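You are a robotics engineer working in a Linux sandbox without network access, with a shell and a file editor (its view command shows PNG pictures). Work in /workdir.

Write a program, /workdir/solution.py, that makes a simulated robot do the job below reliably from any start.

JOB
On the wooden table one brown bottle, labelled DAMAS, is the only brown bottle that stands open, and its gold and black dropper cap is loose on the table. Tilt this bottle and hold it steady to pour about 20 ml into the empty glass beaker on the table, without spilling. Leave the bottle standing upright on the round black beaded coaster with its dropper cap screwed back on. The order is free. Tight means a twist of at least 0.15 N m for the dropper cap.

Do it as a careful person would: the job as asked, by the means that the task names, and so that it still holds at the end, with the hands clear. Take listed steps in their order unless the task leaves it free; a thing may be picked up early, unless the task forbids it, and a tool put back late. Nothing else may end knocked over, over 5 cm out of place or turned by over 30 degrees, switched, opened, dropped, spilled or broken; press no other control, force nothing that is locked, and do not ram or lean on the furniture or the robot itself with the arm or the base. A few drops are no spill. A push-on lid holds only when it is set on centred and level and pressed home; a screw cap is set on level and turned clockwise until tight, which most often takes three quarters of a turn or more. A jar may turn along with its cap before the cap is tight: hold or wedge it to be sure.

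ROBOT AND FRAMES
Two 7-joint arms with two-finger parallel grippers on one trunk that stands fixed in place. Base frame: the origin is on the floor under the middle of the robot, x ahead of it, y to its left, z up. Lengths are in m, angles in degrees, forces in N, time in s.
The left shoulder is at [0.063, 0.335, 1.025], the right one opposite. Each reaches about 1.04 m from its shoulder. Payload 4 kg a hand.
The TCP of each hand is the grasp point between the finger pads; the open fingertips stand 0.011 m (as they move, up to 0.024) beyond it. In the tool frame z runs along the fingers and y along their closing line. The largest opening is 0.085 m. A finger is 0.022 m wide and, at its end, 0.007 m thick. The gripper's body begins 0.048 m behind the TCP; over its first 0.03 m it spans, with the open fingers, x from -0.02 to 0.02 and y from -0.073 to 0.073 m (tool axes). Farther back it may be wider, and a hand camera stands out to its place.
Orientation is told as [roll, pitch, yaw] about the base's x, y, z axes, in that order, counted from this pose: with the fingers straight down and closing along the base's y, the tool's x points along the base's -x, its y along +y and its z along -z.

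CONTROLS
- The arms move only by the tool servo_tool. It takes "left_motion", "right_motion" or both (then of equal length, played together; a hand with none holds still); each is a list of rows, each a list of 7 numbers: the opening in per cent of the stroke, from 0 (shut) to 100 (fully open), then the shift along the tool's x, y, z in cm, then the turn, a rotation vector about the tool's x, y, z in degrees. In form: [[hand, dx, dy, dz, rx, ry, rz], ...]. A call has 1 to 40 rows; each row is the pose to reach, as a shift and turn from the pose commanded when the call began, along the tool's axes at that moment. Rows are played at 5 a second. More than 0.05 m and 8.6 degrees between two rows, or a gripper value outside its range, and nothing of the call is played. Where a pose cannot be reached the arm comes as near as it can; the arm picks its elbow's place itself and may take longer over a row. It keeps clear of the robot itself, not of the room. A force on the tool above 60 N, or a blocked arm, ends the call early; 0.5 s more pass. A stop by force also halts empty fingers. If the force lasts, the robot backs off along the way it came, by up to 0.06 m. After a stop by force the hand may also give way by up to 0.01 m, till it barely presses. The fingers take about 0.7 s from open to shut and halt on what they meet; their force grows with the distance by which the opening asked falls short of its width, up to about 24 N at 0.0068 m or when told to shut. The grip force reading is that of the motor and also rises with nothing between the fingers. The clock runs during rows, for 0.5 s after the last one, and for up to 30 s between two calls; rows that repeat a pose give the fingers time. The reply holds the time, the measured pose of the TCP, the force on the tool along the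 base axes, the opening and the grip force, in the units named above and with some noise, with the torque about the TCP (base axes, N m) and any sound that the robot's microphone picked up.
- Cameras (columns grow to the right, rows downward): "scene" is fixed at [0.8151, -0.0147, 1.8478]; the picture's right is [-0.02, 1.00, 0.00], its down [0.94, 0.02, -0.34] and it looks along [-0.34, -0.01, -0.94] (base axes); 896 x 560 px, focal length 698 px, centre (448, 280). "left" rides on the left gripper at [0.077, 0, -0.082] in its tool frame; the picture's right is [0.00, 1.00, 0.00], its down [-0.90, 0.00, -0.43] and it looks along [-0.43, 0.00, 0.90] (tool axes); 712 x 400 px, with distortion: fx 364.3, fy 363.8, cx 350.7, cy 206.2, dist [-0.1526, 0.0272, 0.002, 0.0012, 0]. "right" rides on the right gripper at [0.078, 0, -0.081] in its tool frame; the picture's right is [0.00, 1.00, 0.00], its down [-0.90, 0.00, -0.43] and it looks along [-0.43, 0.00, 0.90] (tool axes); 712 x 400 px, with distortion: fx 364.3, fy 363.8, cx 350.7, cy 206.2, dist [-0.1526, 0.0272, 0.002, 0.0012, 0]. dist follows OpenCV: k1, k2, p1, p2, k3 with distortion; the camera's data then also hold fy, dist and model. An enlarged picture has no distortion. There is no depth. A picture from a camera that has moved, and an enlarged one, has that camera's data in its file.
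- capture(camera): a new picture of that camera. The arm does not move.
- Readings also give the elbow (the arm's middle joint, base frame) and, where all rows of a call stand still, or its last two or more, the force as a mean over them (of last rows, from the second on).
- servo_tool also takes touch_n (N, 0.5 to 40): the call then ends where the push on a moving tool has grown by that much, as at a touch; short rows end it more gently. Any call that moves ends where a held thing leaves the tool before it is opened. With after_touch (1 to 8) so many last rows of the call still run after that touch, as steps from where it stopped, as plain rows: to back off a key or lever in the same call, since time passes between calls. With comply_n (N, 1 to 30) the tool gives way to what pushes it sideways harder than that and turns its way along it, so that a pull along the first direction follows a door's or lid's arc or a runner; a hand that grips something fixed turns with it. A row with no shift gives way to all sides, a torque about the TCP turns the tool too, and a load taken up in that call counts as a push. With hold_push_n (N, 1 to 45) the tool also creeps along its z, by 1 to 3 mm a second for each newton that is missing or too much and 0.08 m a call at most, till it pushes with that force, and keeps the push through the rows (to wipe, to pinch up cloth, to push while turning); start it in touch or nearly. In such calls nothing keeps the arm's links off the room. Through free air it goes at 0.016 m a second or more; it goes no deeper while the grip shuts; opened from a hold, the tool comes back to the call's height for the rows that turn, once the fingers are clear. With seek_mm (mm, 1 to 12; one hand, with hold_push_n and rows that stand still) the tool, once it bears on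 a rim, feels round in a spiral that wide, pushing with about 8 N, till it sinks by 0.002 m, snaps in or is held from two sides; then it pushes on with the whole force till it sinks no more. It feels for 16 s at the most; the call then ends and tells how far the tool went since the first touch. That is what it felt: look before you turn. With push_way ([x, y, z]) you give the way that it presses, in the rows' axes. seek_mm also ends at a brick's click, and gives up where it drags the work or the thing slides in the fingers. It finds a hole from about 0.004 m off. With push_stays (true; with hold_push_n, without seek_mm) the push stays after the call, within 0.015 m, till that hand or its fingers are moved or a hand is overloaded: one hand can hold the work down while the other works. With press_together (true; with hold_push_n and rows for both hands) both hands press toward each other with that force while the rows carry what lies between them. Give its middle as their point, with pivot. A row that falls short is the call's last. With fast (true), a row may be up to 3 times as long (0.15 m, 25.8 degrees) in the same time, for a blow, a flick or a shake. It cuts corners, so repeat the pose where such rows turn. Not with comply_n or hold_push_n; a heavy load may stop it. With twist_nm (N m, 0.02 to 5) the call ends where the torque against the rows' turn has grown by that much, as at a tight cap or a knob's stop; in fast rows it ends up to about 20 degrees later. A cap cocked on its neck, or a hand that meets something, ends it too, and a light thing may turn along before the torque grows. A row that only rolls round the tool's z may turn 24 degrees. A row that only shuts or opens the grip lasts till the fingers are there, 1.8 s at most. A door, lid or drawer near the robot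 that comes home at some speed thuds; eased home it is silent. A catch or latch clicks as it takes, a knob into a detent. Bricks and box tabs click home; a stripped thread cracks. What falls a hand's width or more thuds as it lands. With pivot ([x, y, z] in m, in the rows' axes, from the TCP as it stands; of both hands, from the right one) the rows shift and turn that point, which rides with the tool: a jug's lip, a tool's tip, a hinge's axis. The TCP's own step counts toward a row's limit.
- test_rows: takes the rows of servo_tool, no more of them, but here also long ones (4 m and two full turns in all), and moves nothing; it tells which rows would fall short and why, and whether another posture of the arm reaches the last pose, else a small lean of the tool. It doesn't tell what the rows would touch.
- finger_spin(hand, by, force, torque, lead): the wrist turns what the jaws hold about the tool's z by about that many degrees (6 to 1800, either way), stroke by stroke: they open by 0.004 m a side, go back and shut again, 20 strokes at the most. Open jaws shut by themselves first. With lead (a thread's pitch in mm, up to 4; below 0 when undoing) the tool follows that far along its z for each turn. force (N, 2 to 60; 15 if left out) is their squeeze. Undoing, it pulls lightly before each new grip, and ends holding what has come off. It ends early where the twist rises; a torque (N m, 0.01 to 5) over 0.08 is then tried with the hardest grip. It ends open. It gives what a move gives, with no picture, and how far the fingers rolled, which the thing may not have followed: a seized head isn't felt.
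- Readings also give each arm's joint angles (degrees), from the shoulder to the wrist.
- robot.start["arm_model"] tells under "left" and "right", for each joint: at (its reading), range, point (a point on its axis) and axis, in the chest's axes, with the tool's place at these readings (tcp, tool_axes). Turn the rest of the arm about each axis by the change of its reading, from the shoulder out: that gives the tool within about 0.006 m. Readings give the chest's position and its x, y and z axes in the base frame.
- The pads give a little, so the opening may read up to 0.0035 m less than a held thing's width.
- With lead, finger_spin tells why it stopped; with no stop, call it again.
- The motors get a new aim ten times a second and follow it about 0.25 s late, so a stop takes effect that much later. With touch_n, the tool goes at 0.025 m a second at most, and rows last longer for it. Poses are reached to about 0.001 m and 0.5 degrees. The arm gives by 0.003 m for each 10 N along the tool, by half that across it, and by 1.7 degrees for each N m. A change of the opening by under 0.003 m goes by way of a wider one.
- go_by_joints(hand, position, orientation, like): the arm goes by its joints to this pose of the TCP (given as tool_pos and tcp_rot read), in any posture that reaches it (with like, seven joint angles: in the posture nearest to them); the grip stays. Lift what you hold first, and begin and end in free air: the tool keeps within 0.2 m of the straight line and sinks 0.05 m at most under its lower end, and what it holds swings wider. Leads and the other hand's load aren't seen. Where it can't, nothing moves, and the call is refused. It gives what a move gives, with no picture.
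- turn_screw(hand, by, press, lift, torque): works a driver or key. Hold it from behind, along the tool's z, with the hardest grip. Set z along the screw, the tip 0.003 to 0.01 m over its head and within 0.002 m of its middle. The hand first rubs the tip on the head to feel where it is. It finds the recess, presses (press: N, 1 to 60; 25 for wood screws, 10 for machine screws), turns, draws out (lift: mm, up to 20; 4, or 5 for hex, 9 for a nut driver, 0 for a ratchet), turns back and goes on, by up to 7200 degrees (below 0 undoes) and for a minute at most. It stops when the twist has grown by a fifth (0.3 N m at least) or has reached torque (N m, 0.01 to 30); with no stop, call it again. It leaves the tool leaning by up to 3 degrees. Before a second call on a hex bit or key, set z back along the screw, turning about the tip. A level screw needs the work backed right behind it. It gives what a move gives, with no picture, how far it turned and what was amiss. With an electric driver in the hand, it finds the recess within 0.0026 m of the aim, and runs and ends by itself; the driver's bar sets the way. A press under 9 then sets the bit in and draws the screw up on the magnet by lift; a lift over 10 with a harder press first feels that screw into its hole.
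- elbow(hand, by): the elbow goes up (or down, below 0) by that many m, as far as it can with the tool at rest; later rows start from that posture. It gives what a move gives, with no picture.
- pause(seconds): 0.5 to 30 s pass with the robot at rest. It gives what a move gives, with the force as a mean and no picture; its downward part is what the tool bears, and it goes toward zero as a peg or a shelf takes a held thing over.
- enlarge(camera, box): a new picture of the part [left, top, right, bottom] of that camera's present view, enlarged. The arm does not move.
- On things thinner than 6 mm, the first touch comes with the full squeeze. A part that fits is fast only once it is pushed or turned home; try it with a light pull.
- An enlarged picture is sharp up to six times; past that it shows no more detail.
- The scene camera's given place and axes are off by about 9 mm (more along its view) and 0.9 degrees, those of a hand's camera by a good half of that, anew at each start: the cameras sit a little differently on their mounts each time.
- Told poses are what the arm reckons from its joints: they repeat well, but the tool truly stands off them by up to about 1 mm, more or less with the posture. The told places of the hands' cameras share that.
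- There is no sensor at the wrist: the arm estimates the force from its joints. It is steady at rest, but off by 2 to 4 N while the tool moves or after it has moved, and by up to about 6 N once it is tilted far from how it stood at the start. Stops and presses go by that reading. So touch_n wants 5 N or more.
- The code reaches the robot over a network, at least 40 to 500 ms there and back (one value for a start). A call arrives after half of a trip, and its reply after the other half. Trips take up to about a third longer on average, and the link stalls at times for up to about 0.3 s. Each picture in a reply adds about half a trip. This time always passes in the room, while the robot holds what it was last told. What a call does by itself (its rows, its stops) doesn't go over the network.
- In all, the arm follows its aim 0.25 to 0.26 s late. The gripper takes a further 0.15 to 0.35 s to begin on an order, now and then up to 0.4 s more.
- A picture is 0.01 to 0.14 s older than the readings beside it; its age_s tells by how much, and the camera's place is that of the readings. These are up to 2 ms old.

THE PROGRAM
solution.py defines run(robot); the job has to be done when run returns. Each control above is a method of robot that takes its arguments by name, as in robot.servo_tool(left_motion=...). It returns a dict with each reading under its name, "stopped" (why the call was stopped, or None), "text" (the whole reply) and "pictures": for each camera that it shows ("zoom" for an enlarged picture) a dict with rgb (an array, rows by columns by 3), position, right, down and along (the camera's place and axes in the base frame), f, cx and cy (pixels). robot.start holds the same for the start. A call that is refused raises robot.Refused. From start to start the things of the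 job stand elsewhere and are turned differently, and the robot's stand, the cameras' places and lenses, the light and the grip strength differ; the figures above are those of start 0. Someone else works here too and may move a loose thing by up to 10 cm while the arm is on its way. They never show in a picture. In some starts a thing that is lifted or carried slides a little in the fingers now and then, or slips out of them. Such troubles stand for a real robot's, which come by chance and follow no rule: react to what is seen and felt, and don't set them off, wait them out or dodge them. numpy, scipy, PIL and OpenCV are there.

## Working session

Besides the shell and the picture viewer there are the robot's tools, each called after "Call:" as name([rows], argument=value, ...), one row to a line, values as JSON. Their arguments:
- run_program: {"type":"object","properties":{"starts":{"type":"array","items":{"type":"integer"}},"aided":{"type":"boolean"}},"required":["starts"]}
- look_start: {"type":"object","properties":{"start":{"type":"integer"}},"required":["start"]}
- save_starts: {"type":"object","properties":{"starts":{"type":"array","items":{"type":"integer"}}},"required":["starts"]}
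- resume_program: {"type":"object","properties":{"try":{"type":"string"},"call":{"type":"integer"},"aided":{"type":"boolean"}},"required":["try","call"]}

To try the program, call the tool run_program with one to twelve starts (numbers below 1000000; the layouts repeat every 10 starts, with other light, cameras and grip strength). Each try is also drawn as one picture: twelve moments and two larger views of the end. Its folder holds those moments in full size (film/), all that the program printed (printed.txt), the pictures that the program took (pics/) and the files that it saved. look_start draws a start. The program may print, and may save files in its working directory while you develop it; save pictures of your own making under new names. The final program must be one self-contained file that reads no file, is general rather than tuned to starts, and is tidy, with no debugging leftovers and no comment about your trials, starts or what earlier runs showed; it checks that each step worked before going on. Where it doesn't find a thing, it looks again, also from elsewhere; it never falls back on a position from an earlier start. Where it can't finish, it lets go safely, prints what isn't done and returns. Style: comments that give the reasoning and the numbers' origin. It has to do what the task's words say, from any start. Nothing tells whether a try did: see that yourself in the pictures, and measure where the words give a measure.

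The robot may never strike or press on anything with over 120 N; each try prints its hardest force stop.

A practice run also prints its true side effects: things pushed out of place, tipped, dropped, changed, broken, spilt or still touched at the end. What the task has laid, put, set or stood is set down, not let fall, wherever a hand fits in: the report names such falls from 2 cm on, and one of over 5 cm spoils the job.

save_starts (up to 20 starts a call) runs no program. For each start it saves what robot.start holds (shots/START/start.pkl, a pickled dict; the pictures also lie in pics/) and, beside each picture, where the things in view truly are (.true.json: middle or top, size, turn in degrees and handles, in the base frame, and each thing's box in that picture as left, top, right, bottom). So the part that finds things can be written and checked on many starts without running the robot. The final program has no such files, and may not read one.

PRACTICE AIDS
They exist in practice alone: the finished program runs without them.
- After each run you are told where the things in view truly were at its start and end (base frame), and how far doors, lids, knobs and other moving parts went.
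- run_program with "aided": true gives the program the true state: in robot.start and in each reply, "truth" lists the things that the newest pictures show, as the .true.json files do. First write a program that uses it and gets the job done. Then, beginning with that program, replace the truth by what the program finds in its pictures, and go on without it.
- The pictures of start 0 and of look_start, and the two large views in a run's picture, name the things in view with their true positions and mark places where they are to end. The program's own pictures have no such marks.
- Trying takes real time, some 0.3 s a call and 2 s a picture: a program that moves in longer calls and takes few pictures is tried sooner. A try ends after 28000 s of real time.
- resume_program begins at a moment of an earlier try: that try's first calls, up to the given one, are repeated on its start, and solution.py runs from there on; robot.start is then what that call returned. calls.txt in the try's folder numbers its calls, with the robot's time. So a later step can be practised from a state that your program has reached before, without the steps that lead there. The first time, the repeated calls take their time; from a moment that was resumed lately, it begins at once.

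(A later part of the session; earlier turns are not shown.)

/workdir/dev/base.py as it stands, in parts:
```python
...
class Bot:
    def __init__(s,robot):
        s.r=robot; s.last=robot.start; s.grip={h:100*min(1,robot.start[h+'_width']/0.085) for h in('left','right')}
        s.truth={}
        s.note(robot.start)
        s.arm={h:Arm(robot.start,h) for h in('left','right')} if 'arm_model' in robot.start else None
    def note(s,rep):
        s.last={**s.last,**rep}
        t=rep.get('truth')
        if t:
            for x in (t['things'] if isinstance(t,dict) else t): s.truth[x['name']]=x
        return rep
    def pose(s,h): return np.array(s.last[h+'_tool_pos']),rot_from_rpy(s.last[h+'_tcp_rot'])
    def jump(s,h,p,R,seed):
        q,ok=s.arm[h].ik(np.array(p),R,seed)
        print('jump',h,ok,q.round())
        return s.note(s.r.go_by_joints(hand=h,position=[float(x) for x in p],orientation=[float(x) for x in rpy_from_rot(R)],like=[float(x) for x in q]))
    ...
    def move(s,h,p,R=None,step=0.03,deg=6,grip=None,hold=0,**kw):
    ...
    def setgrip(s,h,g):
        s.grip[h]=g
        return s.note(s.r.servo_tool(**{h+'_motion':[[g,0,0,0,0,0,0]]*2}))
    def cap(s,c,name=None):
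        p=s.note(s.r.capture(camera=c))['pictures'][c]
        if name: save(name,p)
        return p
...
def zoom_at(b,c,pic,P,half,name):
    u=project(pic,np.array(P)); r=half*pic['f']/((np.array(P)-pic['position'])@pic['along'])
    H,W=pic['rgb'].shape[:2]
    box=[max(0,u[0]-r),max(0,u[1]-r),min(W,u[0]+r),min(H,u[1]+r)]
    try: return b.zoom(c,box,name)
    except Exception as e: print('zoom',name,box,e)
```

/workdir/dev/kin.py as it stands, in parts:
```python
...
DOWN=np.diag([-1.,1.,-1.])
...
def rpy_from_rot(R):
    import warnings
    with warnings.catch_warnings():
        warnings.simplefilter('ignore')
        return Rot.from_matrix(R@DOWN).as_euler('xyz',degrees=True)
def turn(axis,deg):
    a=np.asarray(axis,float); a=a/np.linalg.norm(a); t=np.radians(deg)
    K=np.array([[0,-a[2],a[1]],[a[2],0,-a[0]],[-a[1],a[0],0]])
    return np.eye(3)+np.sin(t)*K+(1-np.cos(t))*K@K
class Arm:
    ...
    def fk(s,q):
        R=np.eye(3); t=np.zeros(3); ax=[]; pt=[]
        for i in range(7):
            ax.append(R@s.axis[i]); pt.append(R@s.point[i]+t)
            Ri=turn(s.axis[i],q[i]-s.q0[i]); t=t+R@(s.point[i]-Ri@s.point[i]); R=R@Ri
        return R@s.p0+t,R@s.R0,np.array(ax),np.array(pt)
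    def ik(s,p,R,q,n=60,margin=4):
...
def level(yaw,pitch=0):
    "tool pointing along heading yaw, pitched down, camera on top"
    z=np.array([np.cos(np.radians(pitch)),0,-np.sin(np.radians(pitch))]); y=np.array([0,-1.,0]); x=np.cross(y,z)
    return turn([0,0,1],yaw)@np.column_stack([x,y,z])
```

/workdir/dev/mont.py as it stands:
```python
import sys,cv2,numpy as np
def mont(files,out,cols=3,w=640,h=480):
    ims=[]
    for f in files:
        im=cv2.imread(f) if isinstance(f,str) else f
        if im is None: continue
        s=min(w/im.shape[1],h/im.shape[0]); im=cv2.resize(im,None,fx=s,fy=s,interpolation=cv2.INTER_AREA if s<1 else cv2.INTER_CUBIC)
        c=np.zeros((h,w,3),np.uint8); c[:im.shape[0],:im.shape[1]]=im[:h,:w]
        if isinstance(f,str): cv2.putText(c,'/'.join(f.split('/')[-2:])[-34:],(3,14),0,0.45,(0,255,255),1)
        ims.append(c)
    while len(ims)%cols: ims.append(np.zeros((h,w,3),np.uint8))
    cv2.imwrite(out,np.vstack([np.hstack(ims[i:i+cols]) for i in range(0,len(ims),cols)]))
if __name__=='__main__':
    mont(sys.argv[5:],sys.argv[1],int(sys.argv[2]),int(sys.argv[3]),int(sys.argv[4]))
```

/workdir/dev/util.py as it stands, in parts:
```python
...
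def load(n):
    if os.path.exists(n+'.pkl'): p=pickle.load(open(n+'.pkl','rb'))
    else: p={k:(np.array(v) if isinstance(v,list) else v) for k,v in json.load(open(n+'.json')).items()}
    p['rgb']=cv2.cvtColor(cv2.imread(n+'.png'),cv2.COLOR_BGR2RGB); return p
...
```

View /tmp/a.png

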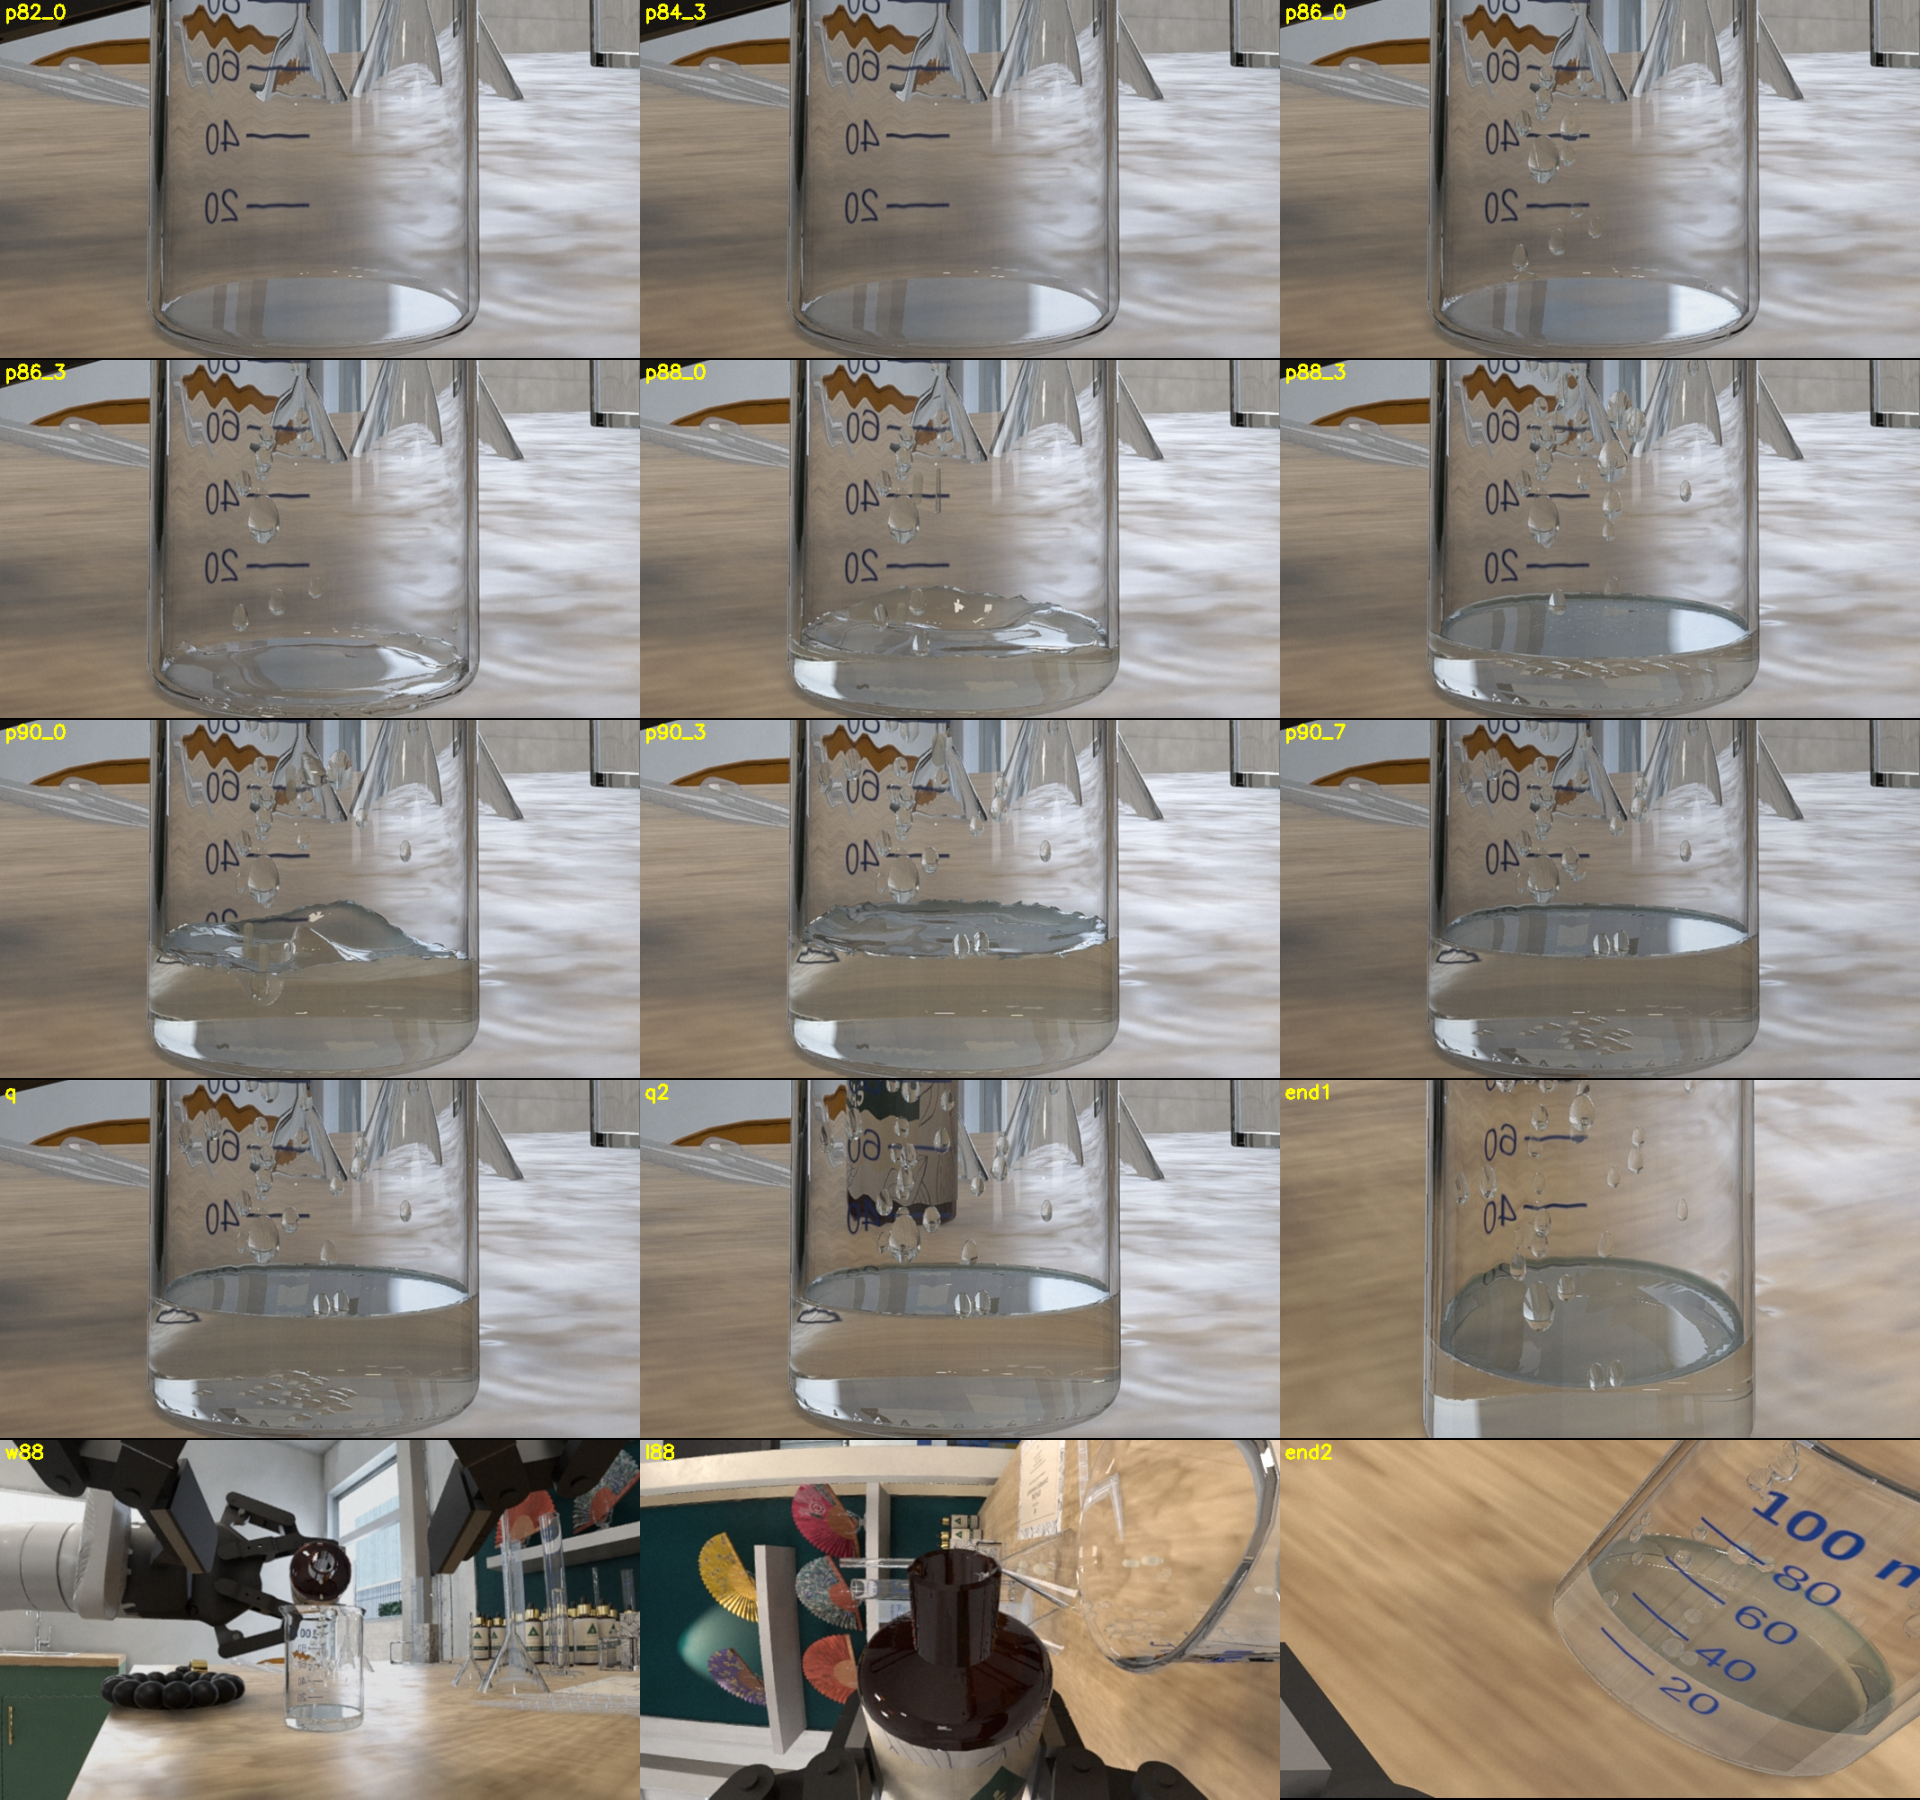

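View /tmp/b.png

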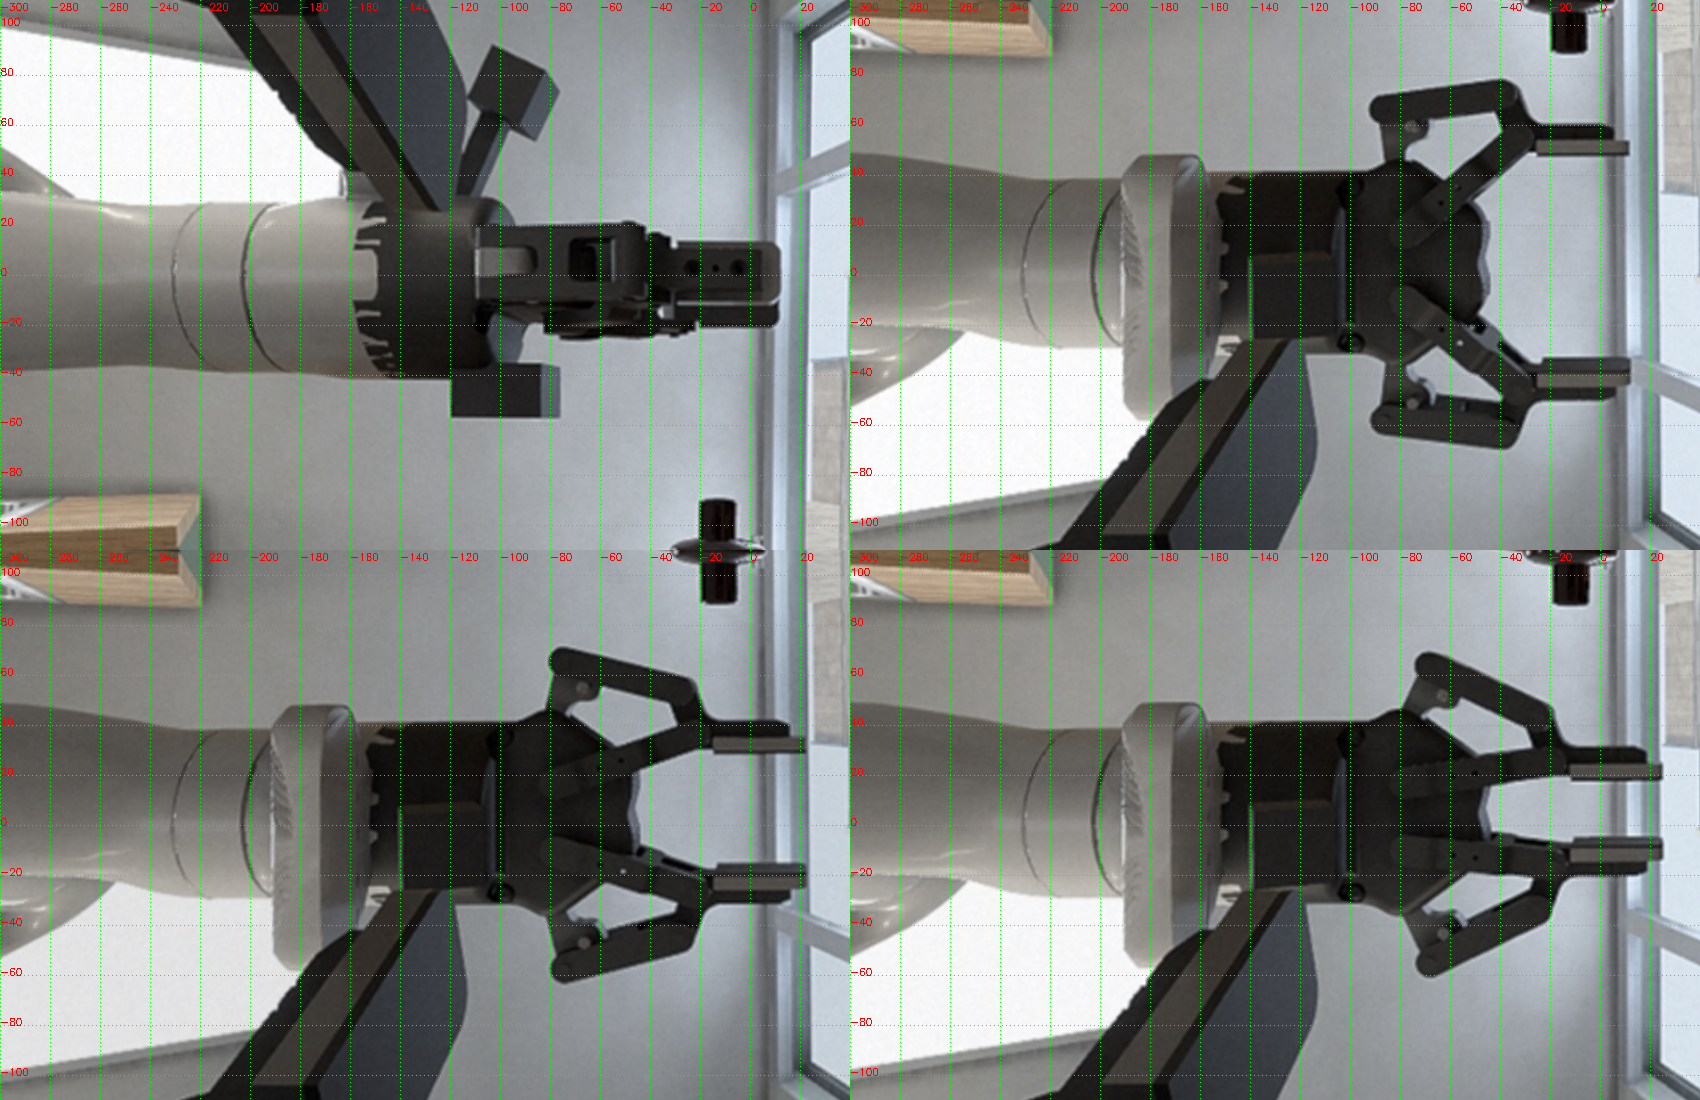

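```bash
cd /workdir; cat > /tmp/t.py <<'E'
import sys; sys.path.insert(0,'/workdir/dev')
from util import *
np.set_printoptions(precision=2,suppress=True,linewidth=160)
st=pickle.load(open('/workdir/shots/0/start.pkl','rb'))
L=Arm(st,'left'); Rr=Arm(st,'right')
for S in ([0.6,0.3],[0.64,0.3],[0.64,0.22],[0.66,0.3],[0.68,0.33]):
    print(S)
    for z in (1.07,1.12):
        print('  top',z,L.ik(np.r_[S,z],DOWN,[10,40,0,50,0,90,0]))
    for yaw in (-20,-45,-60):
        print('  Lside',yaw,L.ik(np.r_[S,1.06],level(yaw,0),[0,40,0,120,0,-60,0]),L.ik(np.r_[S,1.18],level(yaw,0),[0,40,0,120,0,-60,0])[1])
    for yaw in (30,45,60,70):
        print('  Rside',yaw,Rr.ik(np.r_[S,1.005],level(yaw,8),[30,40,0,120,0,-60,0]))
E
python3 /tmp/t.py
cat > dev/e3.py <<'E'
def run(robot):
    b=Bot(robot)
    T=b.truth
    Z=0.94
    def fresh(n):
        b.cap('scene')
        print(n,T[n]); return np.array(T[n]['centre'])
    def show(*n): print(round(b.last['time_s'],1),[(t['name'],t['centre'],t['yaw'],t['tilt']) for t in b.last['truth'] if t['name'] in('dropper bottle','dropper cap')],*n)
    B=fresh('dropper bottle')
    seed=[30,50,0,120,0,-60,0]
    R=level(-10,15); hg=0.078
    G=np.array([B[0],B[1],Z+hg])
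    b.jump('left',G-R[:,2]*0.12+[0,0,0.1],R,seed)
    S=np.array([0.64,0.3,Z]); R2=level(55,8); H=S+[0,0,0.065]
    b.jump('right',[0.5,-0.15,1.15],R2,seed)
    b.move('left',G-R[:,2]*0.06)
    B=fresh('dropper bottle');G=np.array([B[0],B[1],Z+hg])
    b.move('left',G-R[:,2]*0.06)
    b.move('left',G,step=0.015); b.setgrip('left',0)
    b.move('left',G+[0,0,0.05],step=0.015)
    b.move('left',S+[0,0,hg+0.05]); b.move('left',S+[0,0,hg+0.005],step=0.015)
    rep=b.move('left',S+[0,0,hg-0.006],step=0.002,touch_n=6); print(rep['text'])
    b.setgrip('left',100); b.move('left',S+[0,0,hg]-R[:,2]*0.07);b.move('left',S+[-0.08,0,0.22])
    C=fresh('dropper cap'); col=C+[-0.0375,0,0]
    b.jump('left',[col[0]-0.03,col[1],Z+0.14],DOWN,[20,40,0,60,0,80,150])
    b.cap('left','cap_above')
    C=fresh('dropper cap'); col=C+[-0.0375,0,0]
    b.move('left',[col[0],col[1],Z+0.07],grip=60); p=b.cap('left','cap_near'); zoom_at(b,'left',p,C,0.08,'cap_nearz')
    b.move('left',[col[0],col[1],Z+0.027],step=0.01)
    rep=b.setgrip('left',0); print(rep['left_width']); b.cap('left','cap_held0'); show()
    b.move('left',[col[0]-0.05,col[1],Z+0.2]); b.cap('left','cap_held1'); show()
    R3=level(-35,0)
    def tcp(hc): return S+[0,0,hc]-R3[:,2]*0.0125
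    b.jump('left',tcp(0.26),R3,[0,40,0,120,0,-60,0]); b.cap('left','cap_held2'); show()
    b.move('right',H-R2[:,2]*0.2+[0,0,0.2]); p=b.cap('right','pres'); zoom_at(b,'right',p,S+[0,0,0.22],0.1,'presz'); show()
    b.move('right',H-R2[:,2]*0.08,R2); B=fresh('dropper bottle')
    b.move('right',H,step=0.015); b.setgrip('right',0); b.cap('right','h0'); show()
    for i,hc in enumerate((0.235,0.22,0.19,0.15,0.143)):
        rep=b.move('left',tcp(hc),step=0.005,touch_n=6); b.cap('right','h%d'%(i+1)); show(rep['left_tool_pos'],rep['left_wrist_force'])
    b.cap('left','ins')
    rep=b.move('left',tcp(0.11),step=0.002,touch_n=6); b.cap('right','h6'); show(rep['text'])
    b.setgrip('left',70); b.cap('right','h7'); show()
    p,_=b.pose('left'); b.move('left',p-R3[:,2]*0.07); b.cap('left','after'); show()
    b.move('left',p-R3[:,2]*0.1+[0,0,0.12])
E
cat dev/kin.py dev/base.py dev/e3.py > solution.py
```

```text
[0.6, 0.3]
  top 1.07 (array([-13.55,  36.79, -36.72,  56.51,  21.  ,  92.38, 163.59]), True)
  top 1.12 (array([-10.7 ,  36.81, -35.18,  46.15,  20.64, 101.62, 165.59]), True)
  Lside -20 (array([-26.07,  34.95, -11.72, 141.  ,  36.52, -82.31,   2.63]), True) True
  Lside -45 (array([-31.29,  38.52,  -0.88, 120.81,  76.65, -84.46, -19.96]), True) True
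  Lside -60 (array([-34.07,  43.81,  -3.31, 105.09,  92.61, -88.91, -31.2 ]), True) True
  Rside 30 (array([ 61.02,  52.95,   1.91,  84.16, -42.95, -45.88,  26.65]), True)
  Rside 45 (array([ 49.31,  50.91,  -4.18,  89.89, -10.66, -43.56,  10.04]), True)
  Rside 60 (array([ 36.58,  52.16, -11.22,  88.09,  22.88, -41.25,  -6.2 ]), True)
  Rside 70 (array([ 29.31,  54.76, -15.7 ,  82.76,  47.09, -40.29, -20.16]), True)
[0.64, 0.3]
  top 1.07 (array([ -9.13,  42.93, -34.  ,  44.12,  22.6 ,  97.61, 165.99]), True)
  top 1.12 (array([ -5.34,  44.06, -31.34,  30.99,  22.36, 108.06, 168.95]), True)
  Lside -20 (array([-15.24,  35.11,  -0.34, 134.41,  35.4 , -81.31,  -5.89]), True) True
  Lside -45 (array([-29.7 ,  40.67,  -2.72, 114.13,  74.88, -81.15, -23.79]), True) True
  Lside -60 (array([-32.46,  46.54,  -4.84,  97.88,  91.32, -86.64, -35.69]), True) True
  Rside 30 (array([ 58.38,  54.97,   3.57,  79.04, -40.8 , -41.33,  25.81]), True)
  Rside 45 (array([ 46.25,  53.19,  -4.04,  83.93,  -6.42, -39.43,   7.67]), True)
  Rside 60 (array([ 33.42,  55.06, -12.69,  80.98,  29.23, -37.25, -10.49]), True)
  Rside 70 (array([ 26.73,  58.17, -17.48,  74.7 ,  55.59, -37.09, -27.15]), True)
[0.64, 0.22]
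  top 1.07 (array([ -0.14,  44.54, -33.15,  40.64,  22.85,  99.1 , 158.94]), True)
  top 1.12 (array([  4.06,  46.26, -29.97,  26.01,  22.63, 110.29, 162.41]), True)
  Lside -20 (array([ -2.31,  34.95,  -3.78, 136.1 ,  19.44, -80.79,  -0.95]), True) True
  Lside -45 (array([-20.6 ,  39.  ,  -5.03, 119.83,  64.21, -77.44, -17.6 ]), True) True
  Lside -60 (array([-25.19,  44.12,  -6.96, 104.84,  84.01, -80.82, -30.36]), True) True
  Rside 30 (array([ 52.02,  49.15,   0.94,  94.16, -28.82, -48.23,  16.25]), True)
  Rside 45 (array([ 39.29,  48.35,  -4.87,  96.86,   2.64, -46.99,   2.15]), True)
  Rside 60 (array([ 27.07,  50.51, -10.65,  92.29,  35.29, -45.43, -13.62]), True)
  Rside 70 (array([ 21.02,  53.43, -13.51,  85.42,  57.72, -46.15, -27.32]), True)
[0.66, 0.3]
  top 1.07 (array([ -6.58,  46.44, -32.06,  36.41,  23.06, 100.94, 167.84]), True)
  top 1.12 (array([ -2.67,  49.1 , -32.38,  20.28,  26.13, 113.  , 171.  ]), False)
  Lside -20 (array([-14.76,  35.87,  -0.95, 130.87,  34.73, -78.72,  -7.05]), True) True
  Lside -45 (array([-29.01,  41.88,  -3.58, 110.63,  74.31, -79.46, -25.71]), True) True
  Lside -60 (array([-31.69,  48.03,  -5.53,  94.07,  90.93, -85.51, -38.  ]), True) True
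  Rside 30 (array([ 57.11,  56.12,   4.39,  76.18, -39.9 , -38.97,  25.44]), True)
  Rside 45 (array([ 44.78,  54.47,  -4.06,  80.66,  -4.26, -37.27,   6.37]), True)
  Rside 60 (array([ 31.86,  56.72, -13.74,  77.08,  32.88, -35.1 , -12.96]), True)
  Rside 70 (array([ 25.59,  60.07, -18.52,  70.24,  60.61, -35.56, -31.41]), True)
[0.68, 0.33]
  top 1.07 (array([ -8.1 ,  51.58, -38.5 ,  26.93,  30.5 , 106.02, 171.  ]), True)
  top 1.12 (array([ -7.05,  51.83, -49.47,  18.99,  41.37, 113.  , 171.  ]), False)
  Lside -20 (array([-18.53,  37.1 ,  -0.63, 125.84,  39.31, -76.4 , -10.42]), True) True
  Lside -45 (array([-31.1 ,  44.12,  -3.49, 104.25,  77.11, -79.45, -30.13]), True) True
  Lside -60 (array([-33.25,  50.83,  -5.44,  86.84,  92.68, -86.75, -42.52]), True) True
  Rside 30 (array([ 58.17,  60.14,   7.02,  66.39, -45.62, -33.59,  30.2 ]), True)
  Rside 45 (array([ 45.87,  58.13,  -3.42,  71.43,  -5.8 , -31.78,   7.44]), True)
  Rside 60 (array([ 32.49,  60.75, -16.21,  67.72,  35.64, -29.29, -14.65]), True)
  Rside 70 (array([ 26.74,  64.48, -21.5 ,  60.3 ,  68.16, -30.52, -38.05]), True)
```

Call:
run_program(starts=[0], aided=true)

```text
start 0: the program crashed; ended at 53 s after 28 calls; force stops 0; side effects: essence damas/cap is still touched; picture: runs/006_start0/film.png
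truly, at the start (base frame, m): dropper bottle middle [0.77, 0.05, 1.003], turned -90.0 degrees; glass beaker middle [0.679, -0.158, 0.977], turned -172.0 degrees; beaded black coaster middle [0.601, -0.026, 0.951], turned 81.0 degrees; dropper cap middle [0.677, 0.11, 0.955], turned -90.0 degrees
truly, at the end (base frame, m): dropper bottle middle [0.641, 0.3, 1.003], turned -90.0 degrees; glass beaker middle [0.679, -0.158, 0.977], turned -172.0 degrees; beaded black coaster middle [0.601, -0.026, 0.951], turned 81.0 degrees; dropper cap middle [0.627, 0.11, 1.129], turned -90.0 degrees; short plastic pipette middle [0.8, 0.231, 0.945], turned 178.0 degrees; small glass funnel middle [0.856, 0.166, 0.985], turned -90.0 degrees; long plastic pipette middle [0.775, 0.296, 0.947], turned -177.0 degrees; long glass funnel middle [0.925, 0.163, 1.045], turned -90.0 degrees; short plastic pipette middle [0.833, -0.244, 0.945], turned 16.0 degrees; small glass funnel middle [0.925, -0.089, 0.985], turned -90.0 degrees; short plastic pipette middle [0.876, -0.247, 0.945], turned 6.0 degrees; long glass funnel middle [0.915, -0.151, 1.043], turned -90.0 degrees
p_rot: [-1.3, 74.9, 168.8]
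left_wrist_force: [-3.5, 1.2, 0.2]
left_ft_torque: [0.09, -0.16, 0.17]
left_width: 0.0464
left_grip_force: 23.7
left_joint angles: [-2.3, 27.3, 2.9, 135.4, 17.3, -58.6, -6.3]
left_elbow: [0.2533, 0.343, 1.3989]
right_tool_pos: [0.5005, -0.15, 1.1498]
right_tcp_rot: [1.8, 81.9, -123.3]
right_wrist_force: [1.4, -4.1, -2.8]
right_ft_torque: [0.6, -0.17, 0.18]
right_width: 0.0851
right_grip_force: 0.1
right_joint angles: [-14.0, 10.5, 1.3, 130.8, 79.2, -71.5, -38.2]
right_elbow: [0.1329, -0.354, 1.4389]
left joints allow a turn about the tool's z of: [300.0, -340.0]
chest position: [-0.0, 0.0, 1.0249]
chest axes: [[1.0, 0.0, 0.0], [0.0, 1.0, 0.0], [0.0, 0.0, 1.0]]
stopped in row 6 (left hand): the force on the tool changed by as much as was asked; the commanded pose now lies on the row's line, as far along as the tool got
dropper cap {'name': 'dropper cap', 'centre': [0.677, 0.11, 0.955], 'size': [0.029, 0.029, 0.131], 'yaw': -90.0, 'tilt': 90, 'foot_top_z': [0.94, 0.969]}
jump left True [ 21.  42.  -2.  38.   1. 100. 158.]
dropper cap {'name': 'dropper cap', 'centre': [0.677, 0.11, 0.955], 'size': [0.029, 0.029, 0.131], 'yaw': -90.0, 'tilt': 90, 'foot_top_z': [0.94, 0.969]}
0.0291
51.0 [('dropper bottle', [0.641, 0.3, 1.003], -90.0, 0), ('dropper cap', [0.677, 0.109, 0.955], -90.0, 90)]
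53.0 [('dropper bottle', [0.641, 0.3, 1.003], -90.0, 0), ('dropper cap', [0.627, 0.11, 1.128], -90.0, 90)]
jump left True [-31.  19.  -6. 117.  69. -68. -40.]
Traceback (most recent call last):
  File "solution.py", line 139, in run
    b.jump('left',tcp(0.26),R3,[0,40,0,120,0,-60,0]); b.cap('left','cap_held2'); show()
    ~~~~~~^^^^^^^^^^^^^^^^^^^^^^^^^^^^^^^^^^^^^^^^^^
  File "solution.py", line 67, in jump
    return s.note(s.r.go_by_joints(hand=h,position=[float(x) for x in p],orientation=[float(x) for x in rpy_from_rot(R)],like=[float(x) for x in q]))
                  ~~~~~~~~~~~~~~~~^^^^^^^^^^^^^^^^^^^^^^^^^^^^^^^^^^^^^^^^^^^^^^^^^^^^^^^^^^^^^^^^^^^^^^^^^^^^^^^^^^^^^^^^^^^^^^^^^^^^^^^^^^^^^^^^^^
Refused: it found no way there; nothing moved
```

```bash
cd /workdir; python3 - <<'E'
s=open('dev/base.py').read()
s=s.replace('''        return s.note(s.r.go_by_joints(hand=h,position=[float(x) for x in p],orientation=[float(x) for x in rpy_from_rot(R)],like=[float(x) for x in q]))
''','''        q0=np.array(s.last[h+'_joint angles']); p0,_=s.pose(h); A=s.arm[h]; p=np.array(p)
        n=int(np.ceil(np.abs(q-q0)[:6].max()/60))
        for k in range(1,n+1):
            ql=q0+(q-q0)*k/n; pk=p0+(p-p0)*k/n; Rk=R if k==n else A.fk(ql)[1]
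            qk,ok=A.ik(pk,Rk,ql)
            rep=s.note(s.r.go_by_joints(hand=h,position=[float(x) for x in pk],orientation=[float(x) for x in rpy_from_rot(Rk)],like=[float(x) for x in qk]))
            print('  hop',ok,qk.round(),rep[h+'_joint angles'],rep['time_s'],rep['stopped'])
        return rep
''')
open('dev/base.py','w').write(s)
E
cat dev/kin.py dev/base.py dev/e3.py > solution.py; cd runs/006_start0;  python3 /workdir/dev/mont.py /tmp/b.png 3 640 360 cap_*.png
```

```text
(no output)
```

Call:
run_program(starts=[0], aided=true)

```text
start 0: the program crashed; ended at 70 s after 35 calls; force stops 0; side effects: essence damas/cap is still touched; picture: runs/007_start0/film.png
truly, at the start (base frame, m): dropper bottle middle [0.77, 0.05, 1.003], turned -90.0 degrees; glass beaker middle [0.679, -0.158, 0.977], turned -172.0 degrees; beaded black coaster middle [0.601, -0.026, 0.951], turned 81.0 degrees; dropper cap middle [0.677, 0.11, 0.955], turned -90.0 degrees
truly, at the end (base frame, m): dropper bottle middle [0.641, 0.299, 1.003], turned -90.0 degrees; glass beaker middle [0.679, -0.158, 0.977], turned -172.0 degrees; beaded black coaster middle [0.601, -0.026, 0.951], turned 81.0 degrees; dropper cap middle [0.617, 0.212, 1.166], turned -27.0 degrees; short plastic pipette middle [0.8, 0.231, 0.945], turned 178.0 degrees; long plastic pipette middle [0.775, 0.296, 0.947], turned -177.0 degrees; small glass funnel middle [0.856, 0.166, 0.985], turned -90.0 degrees; long glass funnel middle [0.925, 0.163, 1.045], turned -90.0 degrees; short plastic pipette middle [0.833, -0.244, 0.945], turned 16.0 degrees; short plastic pipette middle [0.876, -0.247, 0.945], turned 6.0 degrees; long glass funnel middle [0.915, -0.151,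 1.043], turned -90.0 degrees
1
right_grip_force: 0.1
right_joint angles: [-14.0, 10.8, 1.6, 130.8, 79.3, -72.2, -38.1]
right_elbow: [0.1359, -0.3541, 1.438]
left joints allow a turn about the tool's z of: [300.0, -340.0]
chest position: [-0.0, 0.0, 1.0249]
chest axes: [[1.0, 0.0, 0.0], [0.0, 1.0, 0.0], [0.0, 0.0, 1.0]]
stopped in row 6 (left hand): the force on the tool changed by as much as was asked; the commanded pose now lies on the row's line, as far along as the tool got
dropper cap {'name': 'dropper cap', 'centre': [0.677, 0.11, 0.955], 'size': [0.029, 0.029, 0.131], 'yaw': -90.0, 'tilt': 90, 'foot_top_z': [0.94, 0.969]}
jump left True [ 21.  42.  -2.  38.   1. 100. 158.]
  hop True [ 10.   0. -11. 116.  63.  22. -19.] [-11.7, 0.9, -33.3, 115.2, 63.1, 22.5, -18.7] 46.8 None
  hop True [ 15.  15. -11.  84.  19.  56.  77.] [14.0, 15.6, -12.2, 84.3, 19.8, 56.1, 77.1] 52.4 None
  hop True [ 21.  42.  -2.  38.   1. 100. 158.] [20.6, 42.3, -2.9, 37.9, 1.7, 99.9, 157.4] 57.2 None
dropper cap {'name': 'dropper cap', 'centre': [0.677, 0.11, 0.955], 'size': [0.029, 0.029, 0.131], 'yaw': -90.0, 'tilt': 90, 'foot_top_z': [0.94, 0.969]}
0.0291
62.2 [('dropper bottle', [0.641, 0.299, 1.003], -90.0, 0), ('dropper cap', [0.677, 0.11, 0.955], -90.0, 90)]
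64.0 [('dropper bottle', [0.641, 0.299, 1.003], -90.0, 0), ('dropper cap', [0.627, 0.11, 1.127], -90.0, 90)]
jump left True [-31.  19.  -6. 117.  69. -68. -40.]
  hop True [30. 13. -3. 86. 39. 57. 60.] [31.7, 13.0, -0.8, 85.7, 38.7, 57.1, 60.5] 69.7 None
Traceback (most recent call last):
  File "solution.py", line 146, in run
    b.jump('left',tcp(0.26),R3,[0,40,0,120,0,-60,0]); b.cap('left','cap_held2'); show()
    ~~~~~~^^^^^^^^^^^^^^^^^^^^^^^^^^^^^^^^^^^^^^^^^^
  File "solution.py", line 72, in jump
    rep=s.note(s.r.go_by_joints(hand=h,position=[float(x) for x in pk],orientation=[float(x) for x in rpy_from_rot(Rk)],like=[float(x) for x in qk]))
               ~~~~~~~~~~~~~~~~^^^^^^^^^^^^^^^^^^^^^^^^^^^^^^^^^^^^^^^^^^^^^^^^^^^^^^^^^^^^^^^^^^^^^^^^^^^^^^^^^^^^^^^^^^^^^^^^^^^^^^^^^^^^^^^^^^^^^
Refused: it found no way there; nothing moved
```

View /tmp/b.png

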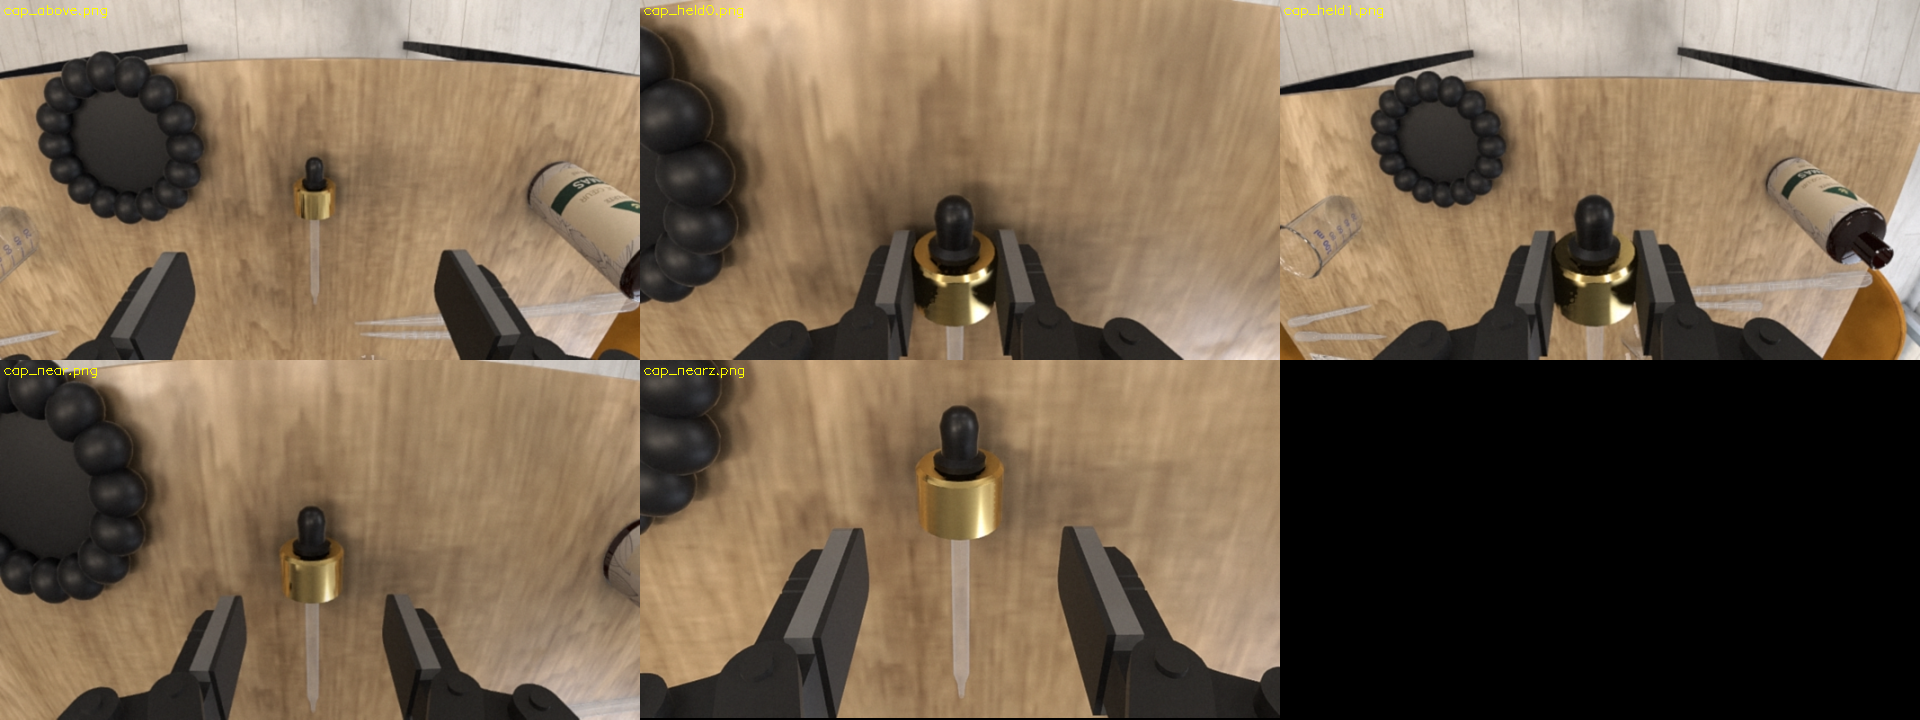

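```bash
cd /workdir; tail -8 runs/007_start0/calls.txt; python3 - <<'E'
import pickle
st=pickle.load(open('shots/0/start.pkl','rb'))
open('dev/model.py','w').write('MODEL='+repr({k:st[k] for k in('arm_model','chest axes','chest position')})+'\n')
s=open('dev/base.py').read()
s=s.replace("s.arm={h:Arm(robot.start,h) for h in('left','right')} if 'arm_model' in robot.start else None","s.arm={h:Arm(robot.start if 'arm_model' in robot.start else MODEL,h) for h in('left','right')}")
open('dev/base.py','w').write(s)
E
cat > dev/e4.py <<'E'
def run(robot):
    b=Bot(robot); b.grip['left']=0
    T=b.truth
    Z=0.94
    def fresh(n):
        b.cap('scene')
        print(n,T[n]); return np.array(T[n]['centre'])
    def show(*n): print(round(b.last['time_s'],1),[(t['name'],t['centre'],t['yaw'],t['tilt']) for t in b.last['truth'] if t['name'] in('dropper bottle','dropper cap')],*n)
    S=np.array([0.641,0.299,Z]); R2=level(55,8); H=S+[0,0,0.065]
    R3=level(-35,0)
    def tcp(hc): return S+[0,0,hc]-R3[:,2]*0.0125
    J=lambda: print(b.last['left_joint angles'],b.last['time_s'])
    J()
    b.move('left',[0.58,0.15,1.17],turn([0,0,1],70)@DOWN,deg=8); J()
    b.move('left',[0.58,0.15,1.17],level(-20,90),deg=8); J()
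    for pit,x,z in ((70,0.6,1.18),(50,0.62,1.19),(30,0.63,1.2),(10,0.63,1.2),(0,0.63,1.2)):
        b.move('left',[x,0.15,z],level(-20,pit),deg=6); J()
    b.move('left',tcp(0.26),R3); J(); b.cap('left','cap_held2'); show()
    b.move('right',H-R2[:,2]*0.22+[0,0,0.16]); p=b.cap('right','pres'); zoom_at(b,'right',p,S+[0,0,0.2],0.1,'presz'); show()
    b.move('right',H-R2[:,2]*0.08+[0,0,0.03],R2);b.move('right',H-R2[:,2]*0.08,R2); B=fresh('dropper bottle')
    b.move('right',H,step=0.015); b.setgrip('right',0); b.cap('right','h0'); show()
    for i,hc in enumerate((0.235,0.22,0.19,0.15,0.143)):
        rep=b.move('left',tcp(hc),step=0.005,touch_n=6); b.cap('right','h%d'%(i+1)); show(rep['left_tool_pos'],rep['left_wrist_force'])
    b.cap('left','ins')
    rep=b.move('left',tcp(0.11),step=0.002,touch_n=6); b.cap('right','h6'); show(rep['text'])
    b.setgrip('left',70); b.cap('right','h7'); show()
    p,_=b.pose('left'); b.move('left',p-R3[:,2]*0.07); b.cap('left','after'); show()
    b.move('left',p-R3[:,2]*0.1+[0,0,0.12])
E
cat dev/model.py dev/kin.py dev/base.py dev/e4.py > solution.py
```

```text
27 58.6 s capture
28 58.7 s enlarge
29 60.3 s servo_tool
30 62.2 s servo_tool
31 62.2 s capture
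32 64.0 s servo_tool
33 64.1 s capture
34 69.7 s go_by_joints
```

Call:
resume_program(try="007_start0", call=33, aided=true)

```text
start 0: the program ran to its end; ended at 108 s after 36 calls; force stops 0; side effects: essence damas is still touched; picture: runs/008_start0/film.png
truly, at the start (base frame, m): dropper bottle middle [0.77, 0.05, 1.003], turned -90.0 degrees; glass beaker middle [0.679, -0.158, 0.977], turned -172.0 degrees; beaded black coaster middle [0.601, -0.026, 0.951], turned 81.0 degrees; dropper cap middle [0.677, 0.11, 0.955], turned -90.0 degrees
truly, at the end (base frame, m): dropper bottle middle [0.642, 0.299, 1.004], turned -90.0 degrees; glass beaker middle [0.679, -0.158, 0.977], turned -172.0 degrees; beaded black coaster middle [0.601, -0.026, 0.951], turned 81.0 degrees; dropper cap middle [0.642, 0.299, 1.028], turned 56.0 degrees; long plastic pipette middle [0.775, 0.296, 0.947], turned -177.0 degrees; short plastic pipette middle [0.8, 0.231, 0.945], turned 178.0 degrees; small glass funnel middle [0.856, 0.166, 0.985], turned -90.0 degrees; long glass funnel middle [0.925, 0.163, 1.045], turned -90.0 degrees
299, 1.003], -90.0, 0), ('dropper cap', [0.641, 0.299, 1.163], 56.0, 0)]
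dropper bottle {'name': 'dropper bottle', 'centre': [0.641, 0.299, 1.003], 'size': [0.048, 0.048, 0.127], 'yaw': -90.0, 'tilt': 0, 'foot_top_z': [0.94, 1.067]}
90.4 [('dropper bottle', [0.641, 0.3, 1.004], -90.0, 0), ('dropper cap', [0.641, 0.299, 1.163], 56.0, 0)]
92.8 [('dropper bottle', [0.641, 0.3, 1.003], -90.0, 0), ('dropper cap', [0.641, 0.299, 1.138], 56.0, 0)] [0.6305, 0.3064, 1.1754] [-2.1, 0.1, 0.1]
94.3 [('dropper bottle', [0.641, 0.3, 1.003], -90.0, 0), ('dropper cap', [0.641, 0.299, 1.124], 56.0, 0)] [0.6306, 0.3061, 1.1605] [-3.0, -0.1, 1.2]
96.3 [('dropper bottle', [0.641, 0.3, 1.003], -90.0, 0), ('dropper cap', [0.641, 0.299, 1.093], 56.0, 0)] [0.6305, 0.3065, 1.1296] [-1.1, -0.4, 1.1]
98.5 [('dropper bottle', [0.641, 0.3, 1.003], -90.0, 0), ('dropper cap', [0.642, 0.299, 1.053], 56.0, 0)] [0.6309, 0.3059, 1.0899] [-2.9, 0.2, 0.2]
99.6 [('dropper bottle', [0.641, 0.3, 1.003], -90.0, 0), ('dropper cap', [0.642, 0.3, 1.046], 56.0, 0)] [0.631, 0.3067, 1.0834] [-2.9, -0.2, 0.0]
stopped stopped in row 13 (left hand): the force on the tool changed by as much as was asked; the commanded pose now lies on the row's line, as far along as the tool got
103.0 [('dropper bottle', [0.641, 0.299, 1.004], -90.0, 0), ('dropper cap', [0.641, 0.299, 1.028], 56.0, 0)] time_s: 103.0
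left_tool_pos: [0.6308, 0.3063, 1.0645]
left_tcp_rot: [-8.7, 90.0, 136.4]
left_wrist_force: [-2.1, -1.2, 1.1]
left_ft_torque: [0.04, 0.11, 0.42]
left_width: 0.0291
left_grip_force: 23.6
left_joint angles: [-67.2, 59.8, -65.5, 123.2, 58.1, -36.0, 13.0]
left_elbow: [0.191, 0.6662, 1.2411]
right_tool_pos: [0.6412, 0.2995, 1.0048]
right_tcp_rot: [-0.7, 81.9, -126.2]
right_wrist_force: [2.0, -3.6, -3.1]
right_ft_torque: [0.64, -0.27, 0.16]
right_width: 0.0464
right_grip_force: 22.9
right_joint angles: [38.1, 53.9, -9.0, 82.9, 16.3, -38.0, -4.2]
right_elbow: [0.3309, -0.1249, 1.273]
left joints allow a turn about the tool's z of: [190.0, -340.0]
chest position: [-0.0, 0.0, 1.0249]
chest axes: [[1.0, 0.0, 0.0], [0.0, 1.0, 0.0], [0.0, 0.0, 1.0]]
stopped in row 13 (left hand): the force on the tool changed by as much as was asked; the commanded pose now lies on the row's line, as far along as the tool got
104.6 [('dropper bottle', [0.641, 0.299, 1.004], -90.0, 0), ('dropper cap', [0.641, 0.299, 1.028], 56.0, 0)]
105.9 [('dropper bottle', [0.641, 0.299, 1.004], -90.0, 0), ('dropper cap', [0.641, 0.299, 1.028], 56.0, 0)]
```

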